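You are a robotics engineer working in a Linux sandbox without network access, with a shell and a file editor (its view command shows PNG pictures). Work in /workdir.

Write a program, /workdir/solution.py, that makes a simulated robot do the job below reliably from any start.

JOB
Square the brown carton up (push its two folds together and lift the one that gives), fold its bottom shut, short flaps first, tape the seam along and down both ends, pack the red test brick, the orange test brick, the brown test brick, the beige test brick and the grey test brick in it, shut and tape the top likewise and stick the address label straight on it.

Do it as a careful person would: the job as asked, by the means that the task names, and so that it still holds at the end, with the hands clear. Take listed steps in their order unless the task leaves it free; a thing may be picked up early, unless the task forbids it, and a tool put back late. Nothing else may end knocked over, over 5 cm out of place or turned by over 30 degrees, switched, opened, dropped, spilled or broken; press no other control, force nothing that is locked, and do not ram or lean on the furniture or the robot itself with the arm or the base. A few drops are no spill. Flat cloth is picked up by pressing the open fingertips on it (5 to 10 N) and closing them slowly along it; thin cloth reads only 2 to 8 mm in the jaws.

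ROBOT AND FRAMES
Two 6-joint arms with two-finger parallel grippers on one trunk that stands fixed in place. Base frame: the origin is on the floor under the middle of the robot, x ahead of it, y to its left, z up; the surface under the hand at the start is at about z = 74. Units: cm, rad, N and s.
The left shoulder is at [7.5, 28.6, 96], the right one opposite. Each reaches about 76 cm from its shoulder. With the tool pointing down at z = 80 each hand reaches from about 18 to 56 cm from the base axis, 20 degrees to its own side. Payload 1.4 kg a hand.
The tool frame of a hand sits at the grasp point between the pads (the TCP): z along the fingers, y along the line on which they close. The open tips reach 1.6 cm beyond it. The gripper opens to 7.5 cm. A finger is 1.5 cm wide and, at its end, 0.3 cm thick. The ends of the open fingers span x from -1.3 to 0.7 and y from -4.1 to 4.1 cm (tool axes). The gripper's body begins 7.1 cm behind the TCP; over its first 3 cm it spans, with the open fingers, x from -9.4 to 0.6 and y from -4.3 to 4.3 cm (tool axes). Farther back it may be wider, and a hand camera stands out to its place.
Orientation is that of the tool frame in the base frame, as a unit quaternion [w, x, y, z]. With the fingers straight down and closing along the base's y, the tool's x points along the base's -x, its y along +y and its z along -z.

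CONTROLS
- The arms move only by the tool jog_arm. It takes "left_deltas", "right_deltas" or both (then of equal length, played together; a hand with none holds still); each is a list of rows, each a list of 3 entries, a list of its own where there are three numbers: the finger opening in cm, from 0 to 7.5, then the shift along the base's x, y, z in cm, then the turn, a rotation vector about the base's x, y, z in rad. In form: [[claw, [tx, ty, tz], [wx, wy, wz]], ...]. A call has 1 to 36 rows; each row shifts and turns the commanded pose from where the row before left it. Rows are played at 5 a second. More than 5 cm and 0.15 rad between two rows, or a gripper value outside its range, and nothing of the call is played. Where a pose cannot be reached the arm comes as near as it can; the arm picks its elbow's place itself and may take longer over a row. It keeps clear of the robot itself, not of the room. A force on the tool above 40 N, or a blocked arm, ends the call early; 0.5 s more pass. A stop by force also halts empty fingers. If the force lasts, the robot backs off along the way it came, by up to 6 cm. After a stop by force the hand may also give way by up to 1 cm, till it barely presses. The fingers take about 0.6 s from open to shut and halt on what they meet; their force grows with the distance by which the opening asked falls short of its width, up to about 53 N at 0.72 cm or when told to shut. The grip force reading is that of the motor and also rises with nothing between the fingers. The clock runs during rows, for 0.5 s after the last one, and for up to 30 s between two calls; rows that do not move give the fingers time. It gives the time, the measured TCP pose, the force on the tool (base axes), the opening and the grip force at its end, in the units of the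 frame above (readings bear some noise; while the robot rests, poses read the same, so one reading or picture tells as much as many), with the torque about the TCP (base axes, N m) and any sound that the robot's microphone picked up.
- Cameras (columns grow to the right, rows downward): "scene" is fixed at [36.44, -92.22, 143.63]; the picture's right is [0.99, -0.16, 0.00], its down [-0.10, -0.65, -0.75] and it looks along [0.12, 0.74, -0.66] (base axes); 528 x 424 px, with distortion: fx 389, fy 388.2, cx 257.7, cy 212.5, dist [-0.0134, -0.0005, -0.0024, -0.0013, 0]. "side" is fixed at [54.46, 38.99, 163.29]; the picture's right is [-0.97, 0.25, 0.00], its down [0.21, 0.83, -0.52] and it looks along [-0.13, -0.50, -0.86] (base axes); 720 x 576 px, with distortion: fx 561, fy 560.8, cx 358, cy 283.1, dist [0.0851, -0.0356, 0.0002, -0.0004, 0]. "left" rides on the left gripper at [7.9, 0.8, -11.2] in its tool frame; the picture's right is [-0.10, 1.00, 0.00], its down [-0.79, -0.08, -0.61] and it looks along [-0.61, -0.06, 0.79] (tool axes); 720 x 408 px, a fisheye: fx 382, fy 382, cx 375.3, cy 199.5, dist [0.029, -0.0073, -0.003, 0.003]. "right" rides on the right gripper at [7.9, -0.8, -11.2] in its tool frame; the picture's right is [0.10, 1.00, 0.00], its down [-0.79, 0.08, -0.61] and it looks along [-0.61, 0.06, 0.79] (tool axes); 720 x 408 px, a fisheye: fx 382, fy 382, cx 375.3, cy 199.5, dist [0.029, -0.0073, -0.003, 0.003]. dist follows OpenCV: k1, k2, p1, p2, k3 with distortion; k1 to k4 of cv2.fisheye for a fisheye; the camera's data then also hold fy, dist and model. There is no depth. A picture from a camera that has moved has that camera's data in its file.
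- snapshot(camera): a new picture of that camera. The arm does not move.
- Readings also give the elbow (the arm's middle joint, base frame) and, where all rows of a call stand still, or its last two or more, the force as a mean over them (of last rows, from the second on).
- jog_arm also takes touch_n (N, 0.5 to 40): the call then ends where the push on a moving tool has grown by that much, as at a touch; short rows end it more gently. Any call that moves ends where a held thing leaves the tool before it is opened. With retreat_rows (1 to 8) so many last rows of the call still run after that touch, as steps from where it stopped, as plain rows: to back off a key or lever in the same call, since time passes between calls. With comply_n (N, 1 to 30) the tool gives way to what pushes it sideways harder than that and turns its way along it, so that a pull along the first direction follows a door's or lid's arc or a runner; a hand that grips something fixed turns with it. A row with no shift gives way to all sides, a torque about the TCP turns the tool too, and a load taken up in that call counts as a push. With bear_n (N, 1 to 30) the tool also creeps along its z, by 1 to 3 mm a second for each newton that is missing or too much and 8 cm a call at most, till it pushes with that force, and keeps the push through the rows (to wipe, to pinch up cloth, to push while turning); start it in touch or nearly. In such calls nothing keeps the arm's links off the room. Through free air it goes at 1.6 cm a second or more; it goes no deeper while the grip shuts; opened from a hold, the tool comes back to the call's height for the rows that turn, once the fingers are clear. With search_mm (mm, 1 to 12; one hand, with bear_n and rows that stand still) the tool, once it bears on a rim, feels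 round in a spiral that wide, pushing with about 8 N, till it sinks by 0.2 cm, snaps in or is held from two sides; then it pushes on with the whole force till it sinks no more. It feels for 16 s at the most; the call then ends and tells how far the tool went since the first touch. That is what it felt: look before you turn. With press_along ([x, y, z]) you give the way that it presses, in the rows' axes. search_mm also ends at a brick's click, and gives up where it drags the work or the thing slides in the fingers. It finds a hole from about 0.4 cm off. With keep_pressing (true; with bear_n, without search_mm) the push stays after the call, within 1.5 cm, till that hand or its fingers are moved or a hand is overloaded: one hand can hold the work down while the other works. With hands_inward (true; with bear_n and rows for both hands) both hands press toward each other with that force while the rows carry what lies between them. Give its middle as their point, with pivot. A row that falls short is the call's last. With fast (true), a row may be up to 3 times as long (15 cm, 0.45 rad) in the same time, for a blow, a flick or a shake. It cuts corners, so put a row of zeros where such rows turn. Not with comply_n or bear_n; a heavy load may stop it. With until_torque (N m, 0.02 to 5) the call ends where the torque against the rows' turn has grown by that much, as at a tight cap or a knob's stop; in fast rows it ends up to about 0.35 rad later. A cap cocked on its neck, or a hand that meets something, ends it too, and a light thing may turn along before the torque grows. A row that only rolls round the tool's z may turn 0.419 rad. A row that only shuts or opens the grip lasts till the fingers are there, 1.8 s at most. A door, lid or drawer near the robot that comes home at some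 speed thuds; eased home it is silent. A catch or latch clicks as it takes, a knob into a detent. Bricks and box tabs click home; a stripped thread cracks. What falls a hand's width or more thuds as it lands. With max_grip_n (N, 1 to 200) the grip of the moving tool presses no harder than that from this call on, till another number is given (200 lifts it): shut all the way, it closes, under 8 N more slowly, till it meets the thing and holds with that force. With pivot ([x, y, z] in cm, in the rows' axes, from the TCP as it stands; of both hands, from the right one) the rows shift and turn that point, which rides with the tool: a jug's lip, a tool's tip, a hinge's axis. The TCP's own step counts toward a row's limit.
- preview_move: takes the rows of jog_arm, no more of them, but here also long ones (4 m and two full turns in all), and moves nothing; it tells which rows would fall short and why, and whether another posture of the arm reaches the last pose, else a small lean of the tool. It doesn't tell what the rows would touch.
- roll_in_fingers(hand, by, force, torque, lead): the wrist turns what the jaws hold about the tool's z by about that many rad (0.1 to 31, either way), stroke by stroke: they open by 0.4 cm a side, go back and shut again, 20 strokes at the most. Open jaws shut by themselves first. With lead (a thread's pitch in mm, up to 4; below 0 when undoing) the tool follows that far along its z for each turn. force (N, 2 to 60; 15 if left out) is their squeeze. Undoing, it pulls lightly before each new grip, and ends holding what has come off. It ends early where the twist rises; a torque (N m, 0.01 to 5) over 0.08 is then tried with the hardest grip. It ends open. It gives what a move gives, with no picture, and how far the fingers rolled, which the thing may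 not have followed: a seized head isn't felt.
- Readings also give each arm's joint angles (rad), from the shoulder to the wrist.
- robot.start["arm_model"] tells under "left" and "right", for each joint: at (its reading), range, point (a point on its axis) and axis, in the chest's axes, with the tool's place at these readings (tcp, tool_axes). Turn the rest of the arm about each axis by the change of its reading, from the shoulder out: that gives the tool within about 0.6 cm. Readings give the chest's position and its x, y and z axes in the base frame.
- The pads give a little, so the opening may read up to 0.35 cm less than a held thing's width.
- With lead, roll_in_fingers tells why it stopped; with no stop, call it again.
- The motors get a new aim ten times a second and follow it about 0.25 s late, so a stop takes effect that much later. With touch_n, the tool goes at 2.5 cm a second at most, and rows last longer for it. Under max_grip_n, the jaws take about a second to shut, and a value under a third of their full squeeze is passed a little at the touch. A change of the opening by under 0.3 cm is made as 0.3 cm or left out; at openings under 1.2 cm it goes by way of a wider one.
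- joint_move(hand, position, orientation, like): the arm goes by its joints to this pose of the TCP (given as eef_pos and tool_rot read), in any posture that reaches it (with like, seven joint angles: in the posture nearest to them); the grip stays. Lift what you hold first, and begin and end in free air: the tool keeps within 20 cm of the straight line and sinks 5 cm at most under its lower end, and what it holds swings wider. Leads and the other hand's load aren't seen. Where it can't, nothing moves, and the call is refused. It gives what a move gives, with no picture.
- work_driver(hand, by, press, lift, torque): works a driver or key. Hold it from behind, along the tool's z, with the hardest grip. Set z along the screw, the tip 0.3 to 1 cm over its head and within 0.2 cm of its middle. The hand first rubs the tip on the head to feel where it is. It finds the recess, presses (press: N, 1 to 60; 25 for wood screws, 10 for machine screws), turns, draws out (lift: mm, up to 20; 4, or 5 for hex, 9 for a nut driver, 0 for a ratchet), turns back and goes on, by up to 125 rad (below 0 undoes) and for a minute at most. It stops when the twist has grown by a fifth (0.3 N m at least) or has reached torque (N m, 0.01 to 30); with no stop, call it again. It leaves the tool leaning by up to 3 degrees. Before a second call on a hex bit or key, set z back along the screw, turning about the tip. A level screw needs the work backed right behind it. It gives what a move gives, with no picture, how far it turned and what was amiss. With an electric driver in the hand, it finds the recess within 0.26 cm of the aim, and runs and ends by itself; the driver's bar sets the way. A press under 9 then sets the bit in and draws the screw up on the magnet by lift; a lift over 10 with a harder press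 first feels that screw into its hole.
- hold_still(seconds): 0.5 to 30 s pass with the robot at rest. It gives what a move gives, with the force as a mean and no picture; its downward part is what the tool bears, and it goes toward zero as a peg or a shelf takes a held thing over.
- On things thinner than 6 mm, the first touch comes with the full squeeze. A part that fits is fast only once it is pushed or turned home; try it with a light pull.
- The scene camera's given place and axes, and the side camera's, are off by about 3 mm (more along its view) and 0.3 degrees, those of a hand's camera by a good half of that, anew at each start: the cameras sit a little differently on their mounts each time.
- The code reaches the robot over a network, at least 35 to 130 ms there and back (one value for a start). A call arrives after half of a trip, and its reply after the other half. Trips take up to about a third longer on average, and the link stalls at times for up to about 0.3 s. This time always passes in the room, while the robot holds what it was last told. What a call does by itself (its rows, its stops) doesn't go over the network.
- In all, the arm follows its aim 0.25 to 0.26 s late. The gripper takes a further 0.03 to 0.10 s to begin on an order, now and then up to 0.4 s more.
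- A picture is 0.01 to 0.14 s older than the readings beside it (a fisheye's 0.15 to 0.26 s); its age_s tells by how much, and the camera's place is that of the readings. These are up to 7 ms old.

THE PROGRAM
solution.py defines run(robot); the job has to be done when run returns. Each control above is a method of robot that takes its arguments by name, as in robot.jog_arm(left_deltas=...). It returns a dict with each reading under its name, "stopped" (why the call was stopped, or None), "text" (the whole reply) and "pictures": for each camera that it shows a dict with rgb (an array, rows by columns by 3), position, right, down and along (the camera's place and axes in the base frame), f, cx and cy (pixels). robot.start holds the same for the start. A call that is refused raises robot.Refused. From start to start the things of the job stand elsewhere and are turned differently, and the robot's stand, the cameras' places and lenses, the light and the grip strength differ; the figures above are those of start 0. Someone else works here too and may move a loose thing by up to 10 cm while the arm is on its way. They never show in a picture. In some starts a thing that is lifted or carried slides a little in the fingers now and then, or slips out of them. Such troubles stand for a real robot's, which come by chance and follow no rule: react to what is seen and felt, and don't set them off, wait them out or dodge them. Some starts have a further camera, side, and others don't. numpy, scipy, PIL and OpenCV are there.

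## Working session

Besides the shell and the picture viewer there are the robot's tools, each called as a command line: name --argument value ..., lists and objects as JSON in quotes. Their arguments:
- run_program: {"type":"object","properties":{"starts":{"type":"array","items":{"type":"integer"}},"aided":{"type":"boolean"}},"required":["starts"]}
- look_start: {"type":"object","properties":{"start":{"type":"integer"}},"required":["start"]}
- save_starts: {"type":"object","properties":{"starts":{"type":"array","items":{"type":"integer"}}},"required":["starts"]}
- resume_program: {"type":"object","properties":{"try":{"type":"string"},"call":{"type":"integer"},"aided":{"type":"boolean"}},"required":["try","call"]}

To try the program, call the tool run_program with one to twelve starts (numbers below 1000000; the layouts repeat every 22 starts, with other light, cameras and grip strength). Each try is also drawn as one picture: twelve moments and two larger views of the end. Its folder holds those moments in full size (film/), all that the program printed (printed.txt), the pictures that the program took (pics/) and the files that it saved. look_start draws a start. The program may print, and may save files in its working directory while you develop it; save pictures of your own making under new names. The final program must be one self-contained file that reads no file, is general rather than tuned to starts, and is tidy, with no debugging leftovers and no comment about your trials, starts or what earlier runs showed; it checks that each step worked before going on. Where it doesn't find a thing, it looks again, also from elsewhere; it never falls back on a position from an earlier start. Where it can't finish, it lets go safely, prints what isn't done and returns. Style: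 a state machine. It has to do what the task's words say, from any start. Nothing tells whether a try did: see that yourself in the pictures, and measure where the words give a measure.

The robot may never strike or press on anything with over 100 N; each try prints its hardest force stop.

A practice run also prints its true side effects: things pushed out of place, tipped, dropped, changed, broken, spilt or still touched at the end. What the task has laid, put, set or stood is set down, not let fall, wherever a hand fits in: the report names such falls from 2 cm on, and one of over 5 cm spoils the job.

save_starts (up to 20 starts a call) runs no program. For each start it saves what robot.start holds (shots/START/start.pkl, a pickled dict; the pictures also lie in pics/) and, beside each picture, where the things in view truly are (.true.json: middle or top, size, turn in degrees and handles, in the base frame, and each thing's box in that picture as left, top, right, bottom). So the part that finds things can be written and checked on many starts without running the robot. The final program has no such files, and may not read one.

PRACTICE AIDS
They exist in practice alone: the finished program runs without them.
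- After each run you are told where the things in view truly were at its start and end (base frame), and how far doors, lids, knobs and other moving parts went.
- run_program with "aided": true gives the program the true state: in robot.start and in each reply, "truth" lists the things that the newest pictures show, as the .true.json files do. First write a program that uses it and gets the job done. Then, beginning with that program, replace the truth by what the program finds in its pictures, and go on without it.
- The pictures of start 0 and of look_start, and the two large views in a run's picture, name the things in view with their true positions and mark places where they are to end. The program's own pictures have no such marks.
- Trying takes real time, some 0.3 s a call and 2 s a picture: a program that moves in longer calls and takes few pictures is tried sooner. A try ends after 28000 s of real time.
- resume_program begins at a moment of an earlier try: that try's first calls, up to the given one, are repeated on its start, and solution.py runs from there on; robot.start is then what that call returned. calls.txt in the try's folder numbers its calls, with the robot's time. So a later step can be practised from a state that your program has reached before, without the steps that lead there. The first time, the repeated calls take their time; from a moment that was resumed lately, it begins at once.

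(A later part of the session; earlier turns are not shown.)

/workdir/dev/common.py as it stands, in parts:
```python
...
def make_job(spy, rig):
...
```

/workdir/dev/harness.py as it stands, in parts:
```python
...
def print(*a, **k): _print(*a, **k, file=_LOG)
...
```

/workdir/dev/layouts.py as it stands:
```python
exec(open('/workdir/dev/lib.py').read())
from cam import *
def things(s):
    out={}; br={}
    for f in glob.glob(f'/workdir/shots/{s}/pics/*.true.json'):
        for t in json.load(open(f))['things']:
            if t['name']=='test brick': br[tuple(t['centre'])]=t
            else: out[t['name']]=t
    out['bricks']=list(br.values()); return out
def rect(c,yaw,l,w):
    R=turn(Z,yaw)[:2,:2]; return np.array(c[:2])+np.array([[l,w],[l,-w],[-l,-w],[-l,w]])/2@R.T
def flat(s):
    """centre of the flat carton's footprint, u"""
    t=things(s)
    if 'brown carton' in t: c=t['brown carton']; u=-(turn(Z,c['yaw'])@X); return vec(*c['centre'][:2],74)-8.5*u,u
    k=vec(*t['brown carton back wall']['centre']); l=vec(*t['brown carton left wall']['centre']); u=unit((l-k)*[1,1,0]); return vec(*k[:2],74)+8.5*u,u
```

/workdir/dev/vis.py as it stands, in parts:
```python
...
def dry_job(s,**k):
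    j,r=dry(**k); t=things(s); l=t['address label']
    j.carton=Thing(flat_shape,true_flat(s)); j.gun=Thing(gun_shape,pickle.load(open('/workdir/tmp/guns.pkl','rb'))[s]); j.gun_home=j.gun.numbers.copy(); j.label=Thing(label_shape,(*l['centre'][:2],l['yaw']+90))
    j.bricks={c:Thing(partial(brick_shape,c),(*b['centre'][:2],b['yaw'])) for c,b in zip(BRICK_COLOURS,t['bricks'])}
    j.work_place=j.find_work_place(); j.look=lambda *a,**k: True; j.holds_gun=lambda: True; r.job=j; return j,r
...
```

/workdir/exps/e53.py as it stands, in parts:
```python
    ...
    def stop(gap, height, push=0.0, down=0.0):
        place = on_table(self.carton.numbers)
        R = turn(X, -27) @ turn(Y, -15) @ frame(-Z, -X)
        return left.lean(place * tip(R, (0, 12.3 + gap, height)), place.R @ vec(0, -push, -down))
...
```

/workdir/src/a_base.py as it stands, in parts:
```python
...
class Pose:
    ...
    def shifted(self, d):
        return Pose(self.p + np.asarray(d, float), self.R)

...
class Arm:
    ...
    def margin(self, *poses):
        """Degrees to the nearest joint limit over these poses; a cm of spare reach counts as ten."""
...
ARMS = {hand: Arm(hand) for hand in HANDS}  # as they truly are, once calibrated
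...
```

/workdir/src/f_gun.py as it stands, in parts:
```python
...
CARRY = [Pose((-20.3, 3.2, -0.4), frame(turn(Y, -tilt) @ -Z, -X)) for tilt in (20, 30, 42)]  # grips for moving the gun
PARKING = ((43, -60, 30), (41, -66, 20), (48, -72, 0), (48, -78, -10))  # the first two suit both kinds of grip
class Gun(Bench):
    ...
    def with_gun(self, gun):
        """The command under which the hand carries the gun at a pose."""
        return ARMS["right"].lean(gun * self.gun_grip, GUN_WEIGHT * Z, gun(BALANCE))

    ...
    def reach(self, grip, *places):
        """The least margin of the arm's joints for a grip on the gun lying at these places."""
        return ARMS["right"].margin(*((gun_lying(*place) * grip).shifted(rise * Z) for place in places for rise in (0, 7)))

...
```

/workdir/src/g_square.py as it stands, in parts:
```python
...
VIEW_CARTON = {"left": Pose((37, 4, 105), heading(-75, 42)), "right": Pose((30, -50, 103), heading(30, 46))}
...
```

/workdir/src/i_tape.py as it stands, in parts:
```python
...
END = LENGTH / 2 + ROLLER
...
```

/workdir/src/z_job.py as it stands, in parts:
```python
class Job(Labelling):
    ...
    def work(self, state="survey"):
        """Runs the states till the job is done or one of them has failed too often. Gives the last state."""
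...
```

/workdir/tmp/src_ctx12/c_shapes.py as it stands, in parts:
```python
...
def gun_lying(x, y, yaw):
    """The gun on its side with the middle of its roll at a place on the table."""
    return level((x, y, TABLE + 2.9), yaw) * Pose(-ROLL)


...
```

```bash
cd /workdir && cat > tmp/t43.py <<'E'
exec(open('/workdir/dev/vis.py').read())
for s in (0,13,19,11):
    j,r=dry_job(s,**VIEW_CARTON)
    for g in CARRY:
        j.gun_grip=g; L=gun_lying(*j.gun_home)
        print(s,[round(ARMS['right'].margin(p)) for p in (L*g,j.with_gun(L),j.with_gun(L.shifted(3*Z)),(L*g).shifted(7*Z))],'park',round(j.reach(g,PARKING[1])), round(j.reach(g,PARKING[0])))
E
python3 tmp/t43.py
dev/x 064_start154 197 <<'E'
def experiment(spy, rig):
    job = make_job(spy, rig); job.holding = True
    job.fetch_gun = lambda: job.__dict__.pop('fetch_gun')
    snap = spy.snap
    def snap2():
        f = job.__dict__.pop('fetch_gun', None); snap()
        if f: job.fetch_gun = f
    spy.snap = snap2
    spy.stop.update(states=(), fails=4)
    print('== END', job.work('tape'), '#%d' % spy.n)
    spy.snapshot(camera='side')
E
```

```text
0 [-61, -61, -65, -72] park 22 25
0 [-58, -58, -61, -68] park 25 26
0 [-57, -57, -60, -65] park 27 25
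13 [-62, -62, -65, -72] park 22 25
13 [-35, -35, -38, -44] park 25 26
13 [-4, -4, -6, -11] park 27 25
19 [-46, -46, -50, -57] park 22 25
19 [-26, -26, -29, -36] park 25 26
19 [-4, -4, -6, -12] park 27 25
11 [-37, -37, -40, -47] park 22 25
11 [-13, -13, -16, -23] park 25 26
11 [13, 12, 9, 4] park 27 25
built e65
```

```bash
cd /workdir && ls && wc -l src/*.py && tail -30 solution.py && cat dev/x
```

```text
__pycache__
dev
exps
pics
runs
shots
solution.py
src
start0
tmp
   203 src/a_base.py
   145 src/b_rig.py
    65 src/c_clear.py
   163 src/c_shapes.py
   337 src/d_eyes.py
   144 src/e_job.py
    79 src/f_gun.py
   217 src/g_square.py
   187 src/h_flaps.py
   133 src/i_tape.py
   220 src/j_pack.py
   124 src/k_label.py
   128 src/z_job.py
  2145 total
    if not t: return job.box
    t = t[0]; out = unit(vec(*(job.box.p[:2] - t['centre'][:2]), 0)); yaw = t['yaw'] + 90
    if turn(Z, yaw)[:, 0] @ out < 0: yaw += 180
    own = yaw + wrap(yaw_of(job.box) - yaw + 90, 180) * 0 + (0 if abs(wrap(yaw - yaw_of(job.box))) < 90 else 180)
    return level(vec(*t['centre'][:2], job.box.p[2]) + 8.675 * turn(Z, yaw)[:, 0], own)


def true_roller(spy, job, tag, cams):
    F = job.box.R.T @ job.rig.force('right'); n = spy.n
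    for c in cams: spy.snapshot(camera=c)
    G = job.rig.pose('right') * job.gun_grip.inv(); g = T(spy, 'red tape gun'); txt = ''
    box = true_box(spy, job); d = job.box.inv() * box
    if g and 'handles' in g[0]:
        c, h = vec(*g[0]['centre']), vec(*g[0]['handles'][0]); a, b = unit(G.R @ (vec(-13.97, 4.87, 0) - vec(-23.4, 3.3, 0))), unit(c - h)
        R = from_rotvec(np.cross(a, b)) @ G.R; t = box.inv() * Pose(c - R @ vec(-13.97, 4.87, 0), R)
        txt = 'true %s h %.0f axis %s' % (t.p.round(1), math.degrees(math.atan2(-t.R[2, 0], -t.R[1, 0])), t.R[1:, 2].round(2))
    print('   #%d' % n, tag, txt, 'F', F.round(), 'box', d.p[:2].round(1), '%.0f' % yaw_of(d), 'left', box.inv()(job.rig.pose('left')(TIP)).round(1))
def experiment(spy, rig):
    job = make_job(spy, rig); job.holding = True
    job.fetch_gun = lambda: job.__dict__.pop('fetch_gun')
    snap = spy.snap
    def snap2():
        f = job.__dict__.pop('fetch_gun', None); snap()
        if f: job.fetch_gun = f
    spy.snap = snap2
    spy.stop.update(states=(), fails=4)
    print('== END', job.work('tape'), '#%d' % spy.n)
    spy.snapshot(camera='side')

RESUME = [("064_start154", 197), ]
#!/bin/bash
# usage: dev/x [try call]... < experiment source
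cd /workdir; mkdir -p exps; n=$(ls exps | wc -l); cat > exps/e$n.py
R="["; while [ -n "$1" ]; do R="$R(\"$1\", $2), "; shift 2; done; R="$R]"
(cat src/a_base.py src/b_rig.py $(ls src/[c-z]_*.py) dev/harness.py $(ls dev/common.py 2>/dev/null) exps/e$n.py; echo; echo "RESUME = $R") > solution.py; python3 -m py_compile solution.py && echo built e$n
```

resume_program --try "064_start154" --call 197 --aided true

```text
start 154: the program ran to its end; ended at 558 s after 44 calls; force stops 0; side effects: briquette on the floor; carton is still touched; carton back bottom is still touched; carton gun is still touched; picture: runs/067_start154/film.png
truly, at the start (base frame, cm): brown carton middle [46.6, -28.2, 74.2], turned -61.0 degrees; test brick middle [32.8, -7.7, 75.6], turned -122.0 degrees; brown carton inside top [42.7, -30.3, 82.8], turned -61.0 degrees; test brick middle [44.5, -3.2, 75.6], turned -171.0 degrees; test brick middle [46.0, 20.8, 75.6], turned 151.0 degrees; test brick middle [36.4, 11.6, 75.6], turned -100.0 degrees; test brick middle [45.9, 7.2, 75.6], turned -55.0 degrees; address label middle [58.7, -6.2, 81.5], turned -91.0 degrees; brown carton left bottom flap middle [37.0, -29.4, 74.9], turned to 0.0 degrees (shut 90.0, open 0.0); brown carton front bottom flap middle [38.3, -32.7, 74.2], turned to 0.0 degrees (shut 90.0, open 0.0); brown carton left wall middle [44.9, -25.1, 74.9], turned to 2.0 degrees (shut 90.0, open 0.0); brown carton left top flap middle [52.8, -20.8, 74.9], turned to 0.0 degrees (shut 90.0, open 0.0); brown carton front top flap middle [54.8, -23.7, 74.2], turned to 0.0 degrees (shut 90.0, open 0.0); brown carton back bottom flap middle [46.5, -47.6, 75.2], turned to 0.0 degrees (shut 90.0,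 open 0.0); brown carton back wall middle [54.7, -43.1, 75.2], turned to 178.0 degrees (shut 90.0, open 0.0); brown carton right bottom flap middle [48.5, -50.5, 74.5], turned to -0.0 degrees (shut 90.0, open 0.0)
truly, at the end (base frame, cm): brown carton middle [21.2, -8.1, 87.2], turned -65.0 degrees; test brick middle [33.8, -4.1, 1.6], turned 122.0 degrees; brown carton inside top [28.9, -4.4, 91.9], turned -65.0 degrees; test brick middle [44.4, -1.4, 75.6], turned 156.0 degrees; test brick middle [46.0, 20.8, 75.6], turned 151.0 degrees; test brick middle [36.4, 11.6, 75.6], turned -100.0 degrees; test brick middle [45.9, 7.2, 75.6], turned -55.0 degrees; address label middle [58.7, -6.2, 81.5], turned -91.0 degrees; brown carton right wall middle [34.1, -15.3, 87.5], turned to 90.9 degrees (shut 90.0, open 0.0); brown carton right bottom flap middle [32.1, -11.5, 92.2], turned to 89.6 degrees (shut 90.0, open 0.0); red tape gun middle [40.8, -23.8, 107.0], turned -59.0 degrees; brown carton right top flap middle [34.4, -15.3, 78.5], turned to -0.9 degrees (shut 90.0, open 0.0); brown carton back bottom flap middle [33.0, -2.1, 94.6], turned to 63.5 degrees (shut 90.0, open 0.0); brown carton back wall middle [36.8, -0.5, 87.7], turned to 89.1 degrees (shut 90.0, open 0.0); brown carton front bottom flap middle [24.0, -6.7, 94.9], turned to 52.9 degrees (shut 90.0, open 0.0); brown carton back top flap middle [37.0, -0.4, 78.3], turned to 1.1 degrees (shut 90.0, open 0.0)
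truly, parts that move: brown carton left bottom flap turns from 90 (shut) to 0 (open) degrees: 0 at the start, 0 to 93.9 on the way, 93.6 at the end; brown carton front bottom flap turns from 90 (shut) to 0 (open) degrees: 0 at the start, 0 to 90.4 on the way, 52.9 at the end; brown carton left wall turns from 90 (shut) to 0 (open) degrees: 2 at the start, 2 to 88.7 on the way, 87.8 at the end; brown carton left top flap turns from 90 (shut) to 0 (open) degrees: 0 at the start, 0 to 0 on the way, -0 at the end; brown carton front top flap turns from 90 (shut) to 0 (open) degrees: 0 at the start, 0 to 0 on the way, 0 at the end; brown carton back bottom flap turns from 90 (shut) to 0 (open) degrees: 0 at the start, 0 to 89.4 on the way, 63.5 at the end; brown carton back wall turns from 90 (shut) to 0 (open) degrees: 178 at the start, 87.9 to 178 on the way, 89.1 at the end; brown carton right bottom flap turns from 90 (shut) to 0 (open) degrees: -0 at the start, -0 to 91.6 on the way, 89.6 at the end
```

```bash
cd /workdir && dev/ol 067 260; cat src/i_tape.py; cat src/h_flaps.py
```

```text
TAIL = 5.8  # how far the roller goes down each end wall
END = LENGTH / 2 + ROLLER


def held_gun(hand, grip, numbers):
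    """The gun in the hand, shifted and turned there by six numbers."""
    return [(hand * nudge(numbers) * grip.inv() * pose, part) for pose, part in GUN]


class Taping(Folding):
    """Taping the seam from the right end wall to the left one, while the left hand holds the carton."""

    def stage_gun(self):
        """Lays the gun where the grip for taping is within reach."""
        if self.reach(WORK, self.gun.numbers) < 4:
            room = blocks_of(self.carton.parts())
            self.move_gun(next((p for p in PARKING[:2] if clearance(body_points(gun_shape(p)), room) > 9), PARKING[1]))

    def gun_at(self, along, height, slope):
        """The gun with its roller at a point over the seam; slope is the handle's, 90 when upright."""
        nose = -(turn(X, slope) @ Y)
        return self.box * Pose((0, along, height), np.column_stack([nose, np.cross(-X, nose), -X]))

    def roller(self, along, height, slope, force=(0, 0)):
        """The command with which the roller presses there, along the seam and upward."""
        gun, arm = self.gun_at(along, height, slope), ARMS["right"]
        return arm.lean(arm.lean(gun * self.gun_grip, self.box.R @ vec(0, *force), gun.p), GUN_WEIGHT * Z, gun(BALANCE))

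    def roller_place(self):
        return (self.box.inv() * self.rig.pose("right") * self.gun_grip.inv()).p

    def roll(self, *steps, speed=0.5):
        """Takes the roller through places, each with its slope and force. Gives how often tape was heard to come off."""
        before = self.rig.heard["rip"]
        ran = self.rig.move(right=[self.roller(*step) for step in steps], speed=speed, spin=3, rest=2)
        self.note("roll %s -> %s rips %d" % (np.round(steps[-1][:3], 1), self.roller_place().round(1), self.rig.heard["rip"] - before), roller=True)
        self.check_gun()
        if not ran:
            raise Setback("the taping was stopped")
        return self.rig.heard["rip"] - before

    def brace(self, force, most=8.4):
        """Changes the left hand's push quickly, since an arm that long trails its command counts as blocked."""
        self.rig.move(left=self.bearing(force, most), speed=2.2, rest=0)

    def give_way(self, side):
        """Takes the carton to have slid as far as the roller, which presses on an end wall, has got. Gives that distance."""
        slid = self.roller_place()[1] - side * END
        self.carton.numbers[:2] += slid * self.box.R[:2, 1]
        return abs(slid)

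    def fetch_gun(self):
        """Takes the gun to the right end wall and finds how it truly sits in the hand."""
        rig = self.rig
        if not self.gun_grip:
            self.take_gun(WORK)
        self.travel("right", self.roller(-END - 5, 2, 95))
        self.check_gun()
        rig.settle(right=self.gun_at(-END - 5, 2, 95) * self.gun_grip)
        gun = Thing(partial(held_gun, rig.pose("right"), self.gun_grip), np.zeros(6), (0.8, 0.4, 0.5, 2, 4, 2))
        shots = self.eyes.shoot("scene", *HANDS)
        self.eyes.fit([gun], shots, (2.0, 1.5, 1.0, 0.6, 0.4), others=self.carton.parts())
        self.note("gun fit %s %d/%d" % (gun.numbers, gun.matched, gun.seen))
        if gun.sure(30):
            self.gun_grip = self.gun_grip * nudge(gun.numbers).inv()

    def tape_right_end(self):
        """Presses the tape's end on the wall, harder till it is heard to take, and rolls up to the edge."""
        roll, rips, slid = self.roll, 0, 0.0
        roll((-END - 2, -TAIL, 107), speed=1.5)
        roll((-END, -TAIL, 107))
        self.brace((0, -4, -19), 14)
        for force in (5.5, 7, 8.5, 10):
            rips += roll((-END, -TAIL + 0.4, 107, (force, 0)), (-END, -3.6, 107, (force, 0.3)))
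            slid += self.give_way(-1) if self.roller_place()[1] > 1 - END else 0
            if rips or slid > 3:
                break
        rips += roll((-END, -0.3, 107, (force, 0.5)))
        self.give_way(-1)
        rips += roll((-END, -0.3, 105, (0.5, 0)), speed=1)
        self.brace((0, 0, -12))
        return rips

    def hold(self, height, force=(0, 0, 0)):
        """The left fingertips over the far flap, beside the gun's path."""
        return self.at("left", heading(-130, 10) @ turn(Z, -40), (5.5, 9, height + 0.4), force)

    def tape_top(self):
        """Tapes the first third, which then holds the flaps while the left hand moves aside, and rolls on to the left edge."""
        rig, roll = self.rig, self.roll
        rips = roll((-END, 2, 98), (-11.2, 2.2, 88), speed=0.8) + roll((-11.2, 1.37, 86), (-11.2, 1.37, 86, (0, -8)))
        if self.roller_place()[2] < 0:
            raise Setback("the roller missed the top")
        rips += roll((-3, 1.37, 80, (0.5, -8)), speed=0.6)
        rig.move(left=[self.at("left", heading(-90, 38), (0, 5, 2.5)), self.hold(3)], speed=1.5)
        rig.move(left=[self.hold(0.6), self.hold(0.6, (0, 0, -3))], claws={"left": 0}, speed=1)
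        self.bear_down(self.hold(0.6), 30)
        return rips + roll((4, 1.37, 60, (0.5, -8)), (11.4, 1.37, 42, (0.3, -7)), speed=0.6)

    def tape_left_end(self):
        roll = self.roll
        rips = roll((11.6, 1.5, 42), (END + 0.8, 1.2, 40), (END + 0.6, -1, 40), speed=0.8)
        self.brace((0, 7, -30), 12)
        rips += roll((END, -1, 40), (END, -1.3, 40, (-6, -0.3)), (END, -TAIL, 40, (-7, -0.3)), speed=0.4)
        self.give_way(1)
        return rips

    def cut_tape(self):
        """Tilts the blade into the tape, lets the carton go and draws the gun away."""
        rig, roll = self.rig, self.roll
        roll((END, -TAIL, 50, (-3, 0)), speed=1)
        self.note("cut? %s" % rig.heard)
        roll((END + 0.5, -TAIL, 45), speed=1)
        self.brace((0, 0, -3))
        rig.move(left=[self.hold(5), self.at("left", heading(-110, 20), (14, 26, 12)), Pose((44, 22, 100), heading(-70, 25))], claws={"left": OPEN})
        self.holding = False
        roll((END + 1.5, -TAIL, 62), (END + 6, -TAIL + 1, 70), speed=0.8)
        roll((END + 6, 9, 65), speed=1.5)

    def tape(self):
        self.fetch_gun()
        rips = self.tape_right_end(), self.tape_top(), self.tape_left_end()
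        self.cut_tape()
        self.note("rips %s %s" % (rips, self.rig.heard), ["left"])
        self.seams += 1

    def stow_gun(self):
        """Lays the gun down again where it was taken from."""
        if self.gun_grip:
            self.lay_gun(self.gun.numbers)
        return "fetch_label" if self.upright else "lay_over"


CREASE = 45


def on_flap(out, angle, radius, lift=0.0):
    """A point over a flap's outer face and that face's normal, in the carton's frame.

    out is the way that the flap's wall faces; angle is 0 for an open flap and 90 for a shut one."""
    hinge = LONG * out if out[0] else SHORT * out - 0.4 * Z
    fold = turn(np.cross(out, Z), angle)
    return hinge + fold @ (radius * Z + lift * out), fold @ out


class Folding(Squaring):
    """Folding the upper flaps of the standing carton."""

    @property
    def box(self):
        return rim(self.upright, self.carton.numbers)

    def at(self, hand, R, point, force=(0, 0, 0)):
        """The command that holds the fingertips at a point of the carton, pushing with a force."""
        return ARMS[hand].lean(self.box * tip(R, point), self.box.R @ vec(*force))

    def bearing(self, force, most=8.4):
        """The command with which the left hand bears on the carton with a force, or as much of it as the soft arm allows."""
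        force = self.box.R @ vec(*force)
        reach = self.rest.gap(ARMS["left"].lean(self.rest, force))[0]
        return ARMS["left"].lean(self.rest, force * min(1.0, most / max(reach, 1e-6)))

    def bear_down(self, pose, push):
        """Presses the left fingertips down at a pose, from the height at which they are read to be."""
        self.rest = pose.shifted((self.rig.pose("left")(TIP) - pose(TIP)) * Z)
        return self.rig.move(left=self.bearing((0, 0, -push)), speed=1, rest=2)

    def ready(self, claws, hover):
        """Takes the hands to their poses by the standing carton, hover(), and follows it if it is seen to stand elsewhere."""
        for _ in range(3):
            before, poses = self.box, hover()
            for hand, pose in poses.items():
                self.travel(hand, pose, claws[hand])
            self.rig.settle(**poses)
            if not self.look(self.carton, "scene", *poses, count=60, unfold=False):
                break
            distance, angle = before.gap(self.box)
            if distance < 2 and angle < 7:
                return
        raise Setback("the carton was not where it had been", "seek_carton")

    def astray(self, distance=4.5, angle=11):
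        """Whether the carton stands too far from the work place."""
        return np.greater(on_table(self.carton.numbers).gap(on_table(self.work_place)), (distance, angle)).any()

    def poke(self, hand, side, angle, push=0.0, lift=0.5):
        """The closed fingertips on the short flap at the left (side 1) or the right (side -1)."""
        point, normal = on_flap(side * Y, angle, 6.5, lift)
        if hand == "left":
            R = heading(-88, 24, -X)
        elif side < 0:
            R = plumb(np.interp(angle, [0, 90, 148], [32, 18, 10]), np.interp(angle, [0, 90, 148], [5, -16, -20]))
        else:
            R = plumb(np.interp(angle, [40, 90, 148], [25, 18, 10]), np.interp(angle, [40, 90, 148], [-18, -5, 8]))
        return self.at(hand, R, point, -push * normal)

    def by_right_flap(self, angle, radius=5.0, down=0.0):
        """The right hand with the right short flap between its fingers."""
        R = turn(-X, angle) @ turn(Y, -25) @ frame(-Z, -X)
        pose = self.at("right", R, on_flap(-Y, angle, radius)[0], (0, 0, -down))
        return pose.turned(turn(Z, self.carton.numbers[3] - 90), self.box(-SHORT * Y))

    def draw_to_work_place(self):
        """Pinches the right short flap and slides the carton by it. Gives that flap's angle."""
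        rig, angle = self.rig, min(self.carton.numbers[7], CREASE)
        self.ready({"left": OPEN, "right": 5}, lambda: {"left": VIEW_CARTON["left"], "right": self.by_right_flap(angle, 11)})
        rig.move(right=[self.by_right_flap(angle, radius) for radius in (10, 5)], speed=1.2)
        rig.grip("right", 0)
        self.note("pinched %.2f" % rig.width("right"))
        if rig.width("right") < 0.12:
            raise Setback("the short flap is not in the fingers", "seek_carton")
        self.carton.numbers[:4] = *self.work_place, 90
        rig.move(right=self.by_right_flap(angle, down=0.3), speed=1, spin=3)
        return angle

    def shift_carton(self):
        """Brings the open carton back to the work place."""
        angle = self.draw_to_work_place()
        self.rig.grip("right", 4)
        self.rig.move(right=self.by_right_flap(angle, 11), speed=2)
        self.inspect()
        return self.broken_off

    def crease_flaps(self):
        """The open tube shears away from a push. So the right hand bends its short flap in while pinching it, which
        wedges the walls square; then the left hand bends the other one as far."""
        rig, at_right, at_left = self.rig, self.draw_to_work_place(), min(self.carton.numbers[5], CREASE)
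        rig.move(right=[self.by_right_flap(angle, down=1.5) for angle in np.linspace(at_right, CREASE + 3, 5)], speed=1, spin=4, rest=2)
        self.note("rolled")
        self.travel("left", self.poke("left", 1, at_left, lift=4.5), 0)
        rig.move(left=[self.poke("left", 1, angle, 3.5) for angle in np.linspace(at_left, CREASE, 4)], speed=1, rest=4)
        self.note("creased")
        rig.move(left=self.poke("left", 1, 24, lift=4), right=[self.by_right_flap(angle, down=0.5) for angle in (34, 24)], speed=1.2, spin=4)
        rig.grip("right", 4)
        rig.move(right=self.by_right_flap(24, 11), speed=2)
        self.carton.numbers[[5, 7]] = 24

    def short_flaps(self):
        """Folds both short flaps in together, then each in turn far past shut, so that they stay down."""
        rig, deepest = self.rig, 132 if self.upright else 147
        _, at_left, _, at_right = np.minimum(self.carton.numbers[4:], 40)
        self.ready({"left": 0, "right": 0}, lambda: {"right": self.poke("right", -1, at_right, lift=4), "left": self.poke("left", 1, at_left, lift=4)})
        if self.astray() and self.visits["shift_carton"] < 4:
            raise Setback("the carton has been moved", "shift_carton")
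        sweep = [(a, f) for a, f in ((-10, 0), (0, 0), (15, 3), (30, 4), (50, 4), (70, 4), (88, 3)) if a > min(at_left, at_right) - 8]
        rig.move(left=[self.poke("left", 1, a, f) for a, f in sweep], right=[self.poke("right", -1, a, f) for a, f in sweep], speed=1)
        self.note("both")
        rig.move(right=[self.poke("right", -1, a, 4) for a in (110, 125, deepest)], speed=1)
        rig.wait(8)
        self.note("right over")
        rig.move(right=[self.poke("right", -1, a) for a in (120, 90, 65)], left=[self.poke("left", 1, a) for a in (70, 45, 25)], speed=1.5)
        back = self.at("left", heading(-88, 14, -X), (0, LENGTH / 2 + 0.5, -3))
        rig.move(left=[self.poke("left", 1, 0, lift=4), back.shifted(2 * self.box.R[:, 1]), back])
        rig.move(right=[self.poke("right", 1, 40, lift=5), self.poke("right", 1, 40)])
        rig.move(right=[self.poke("right", 1, a, 4) for a in (65, 90, 110, 125, deepest)], speed=1)
        rig.wait(8)
        self.note("left over")
        rig.move(right=[self.poke("right", 1, a) for a in (120, 90, 65)], speed=1.5)
        rig.move(right=rig.aim["right"].shifted(9 * Z), left=back.shifted(6 * self.box.R[:, 1] + 5 * Z))
        self.carton.numbers[[5, 7]] = self.carton.expected[[5, 7]] = 82
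        self.inspect()
        if self.carton.numbers[[5, 7]].min() < 45:
            raise Setback("the short flaps do not stay down")

    def on_near(self, across, height, dip, force=(0, 0, 0)):
        return self.at("right", heading(12, dip), (across, -3, height), force)

    def on_far(self, angle, roll, opening=0.0, radius=7.0, force=(0, 0, 0), along=8.0, dip=20):
        """The left hand with its far finger on the far flap, rolled with it by so much."""
        rolled = turn(-Y, roll)
        point = on_flap(X, angle, radius, 0.17)[0] + along * Y - rolled @ X * max(opening, 0.35) / 2
        return self.at("left", rolled @ heading(-90, dip), point, force)

    def long_flaps(self):
        """The left hand pinches the far flap, the right pushes the near one down, and the left folds its own and holds both."""
        rig, far = self.rig, min(self.carton.numbers[4], 55)
        self.ready({"left": OPEN, "right": 0}, lambda: {"right": self.on_near(-13, 8, 45), "left": self.on_far(far, far, along=16)})
        rig.move(left=self.on_far(far, far), right=self.on_near(-12, 7.3, 45), speed=1.5)
        rig.move(left=self.on_far(far, far, force=(0, 0, -1)), claws={"left": 0}, rest=3)
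        self.note("pinched %.2f" % rig.width("left"))
        if rig.width("left") < 0.12:
            raise Setback("the far flap is not in the fingers", "seek_carton")
        upright = far if far > 25 else 0
        rig.move(left=self.on_far(upright, upright, force=(0, 0, -1)), speed=1, rest=2)
        held = rig.pose("left").inv() * self.box

        def follow():
            pinch = (self.box * held.inv())(TIP)
            box = self.box.turned(turn(Z, wrap(yaw_of(rig.pose("left") * held) - yaw_of(self.box))), pinch)
            self.carton.numbers[:3] = *(box.p + rig.pose("left")(TIP) - pinch)[:2], yaw_of(box)
            self.note("follow %s" % self.carton.numbers[:3].round(1))

        def push(*steps):
            firm = upright == 0
            rig.move(right=[self.on_near(across, height, dip, (ahead * firm, 0, -down)) for across, height, dip, ahead, down in steps],
                     left=[self.on_far(upright, upright, force=(-ahead * firm, 0, -1)) for *_, ahead, _ in steps], speed=1, rest=2)

        push((-9, 7.3, 45, 2, 0), (-5.5, 6.5, 45, 6, 2), (-3, 4, 50, 4, 5))
        follow()
        push((-3, 0.3, 55, 0, 8))
        follow()
        rig.move(left=[self.on_far(a, a + 6, force=(0, 0, -1)) for a in (20, 40, 60, 72) if a > upright], speed=1, spin=5, rest=15)
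        self.note("far 72")
        rig.move(left=[self.on_far(a, a, force=(0, 0, -1)) for a in (58, 45)], speed=1, spin=5)
        rig.play({"left": [(self.on_far(45, roll, w, 7.5, (-1, 0, -1)), w) for roll, w in zip(np.linspace(45, 0, 10), np.linspace(1.5, 6, 10))]})
        self.note("opened")
        for angle, dip, force, w in ((45, 24, 0, 6), (60, 30, 4, 5), (75, 36, 5, 4), (90, 42, 6, 4)):
            normal = on_flap(X, angle, 0)[1]
            rig.move(left=self.on_far(angle, 0, w, 7, -force * normal, 6, dip).shifted(0.6 * Z), claws={"left": w}, speed=1)
        for _ in range(2):
            self.bear_down(self.box * tip(heading(-90, 42), (0, 6, 0)), 11)
        self.holding = True
        self.note("pressed")
        rig.move(right=[self.on_near(-5, 6, 50), self.on_near(-10, 10, 50).shifted(-8 * Y)])
        self.carton.numbers[3:] = self.carton.expected[3:] = 90
        self.travel("right", VIEW_CARTON["right"], OPEN)
        if not self.look(self.carton, "scene", *HANDS, count=60, unfold=False) or self.carton.numbers[[4, 6]].min() < 75:
            raise Setback("the long flaps are not shut", "seek_carton")cat: runs/067/log.txt: No such file or directory
```

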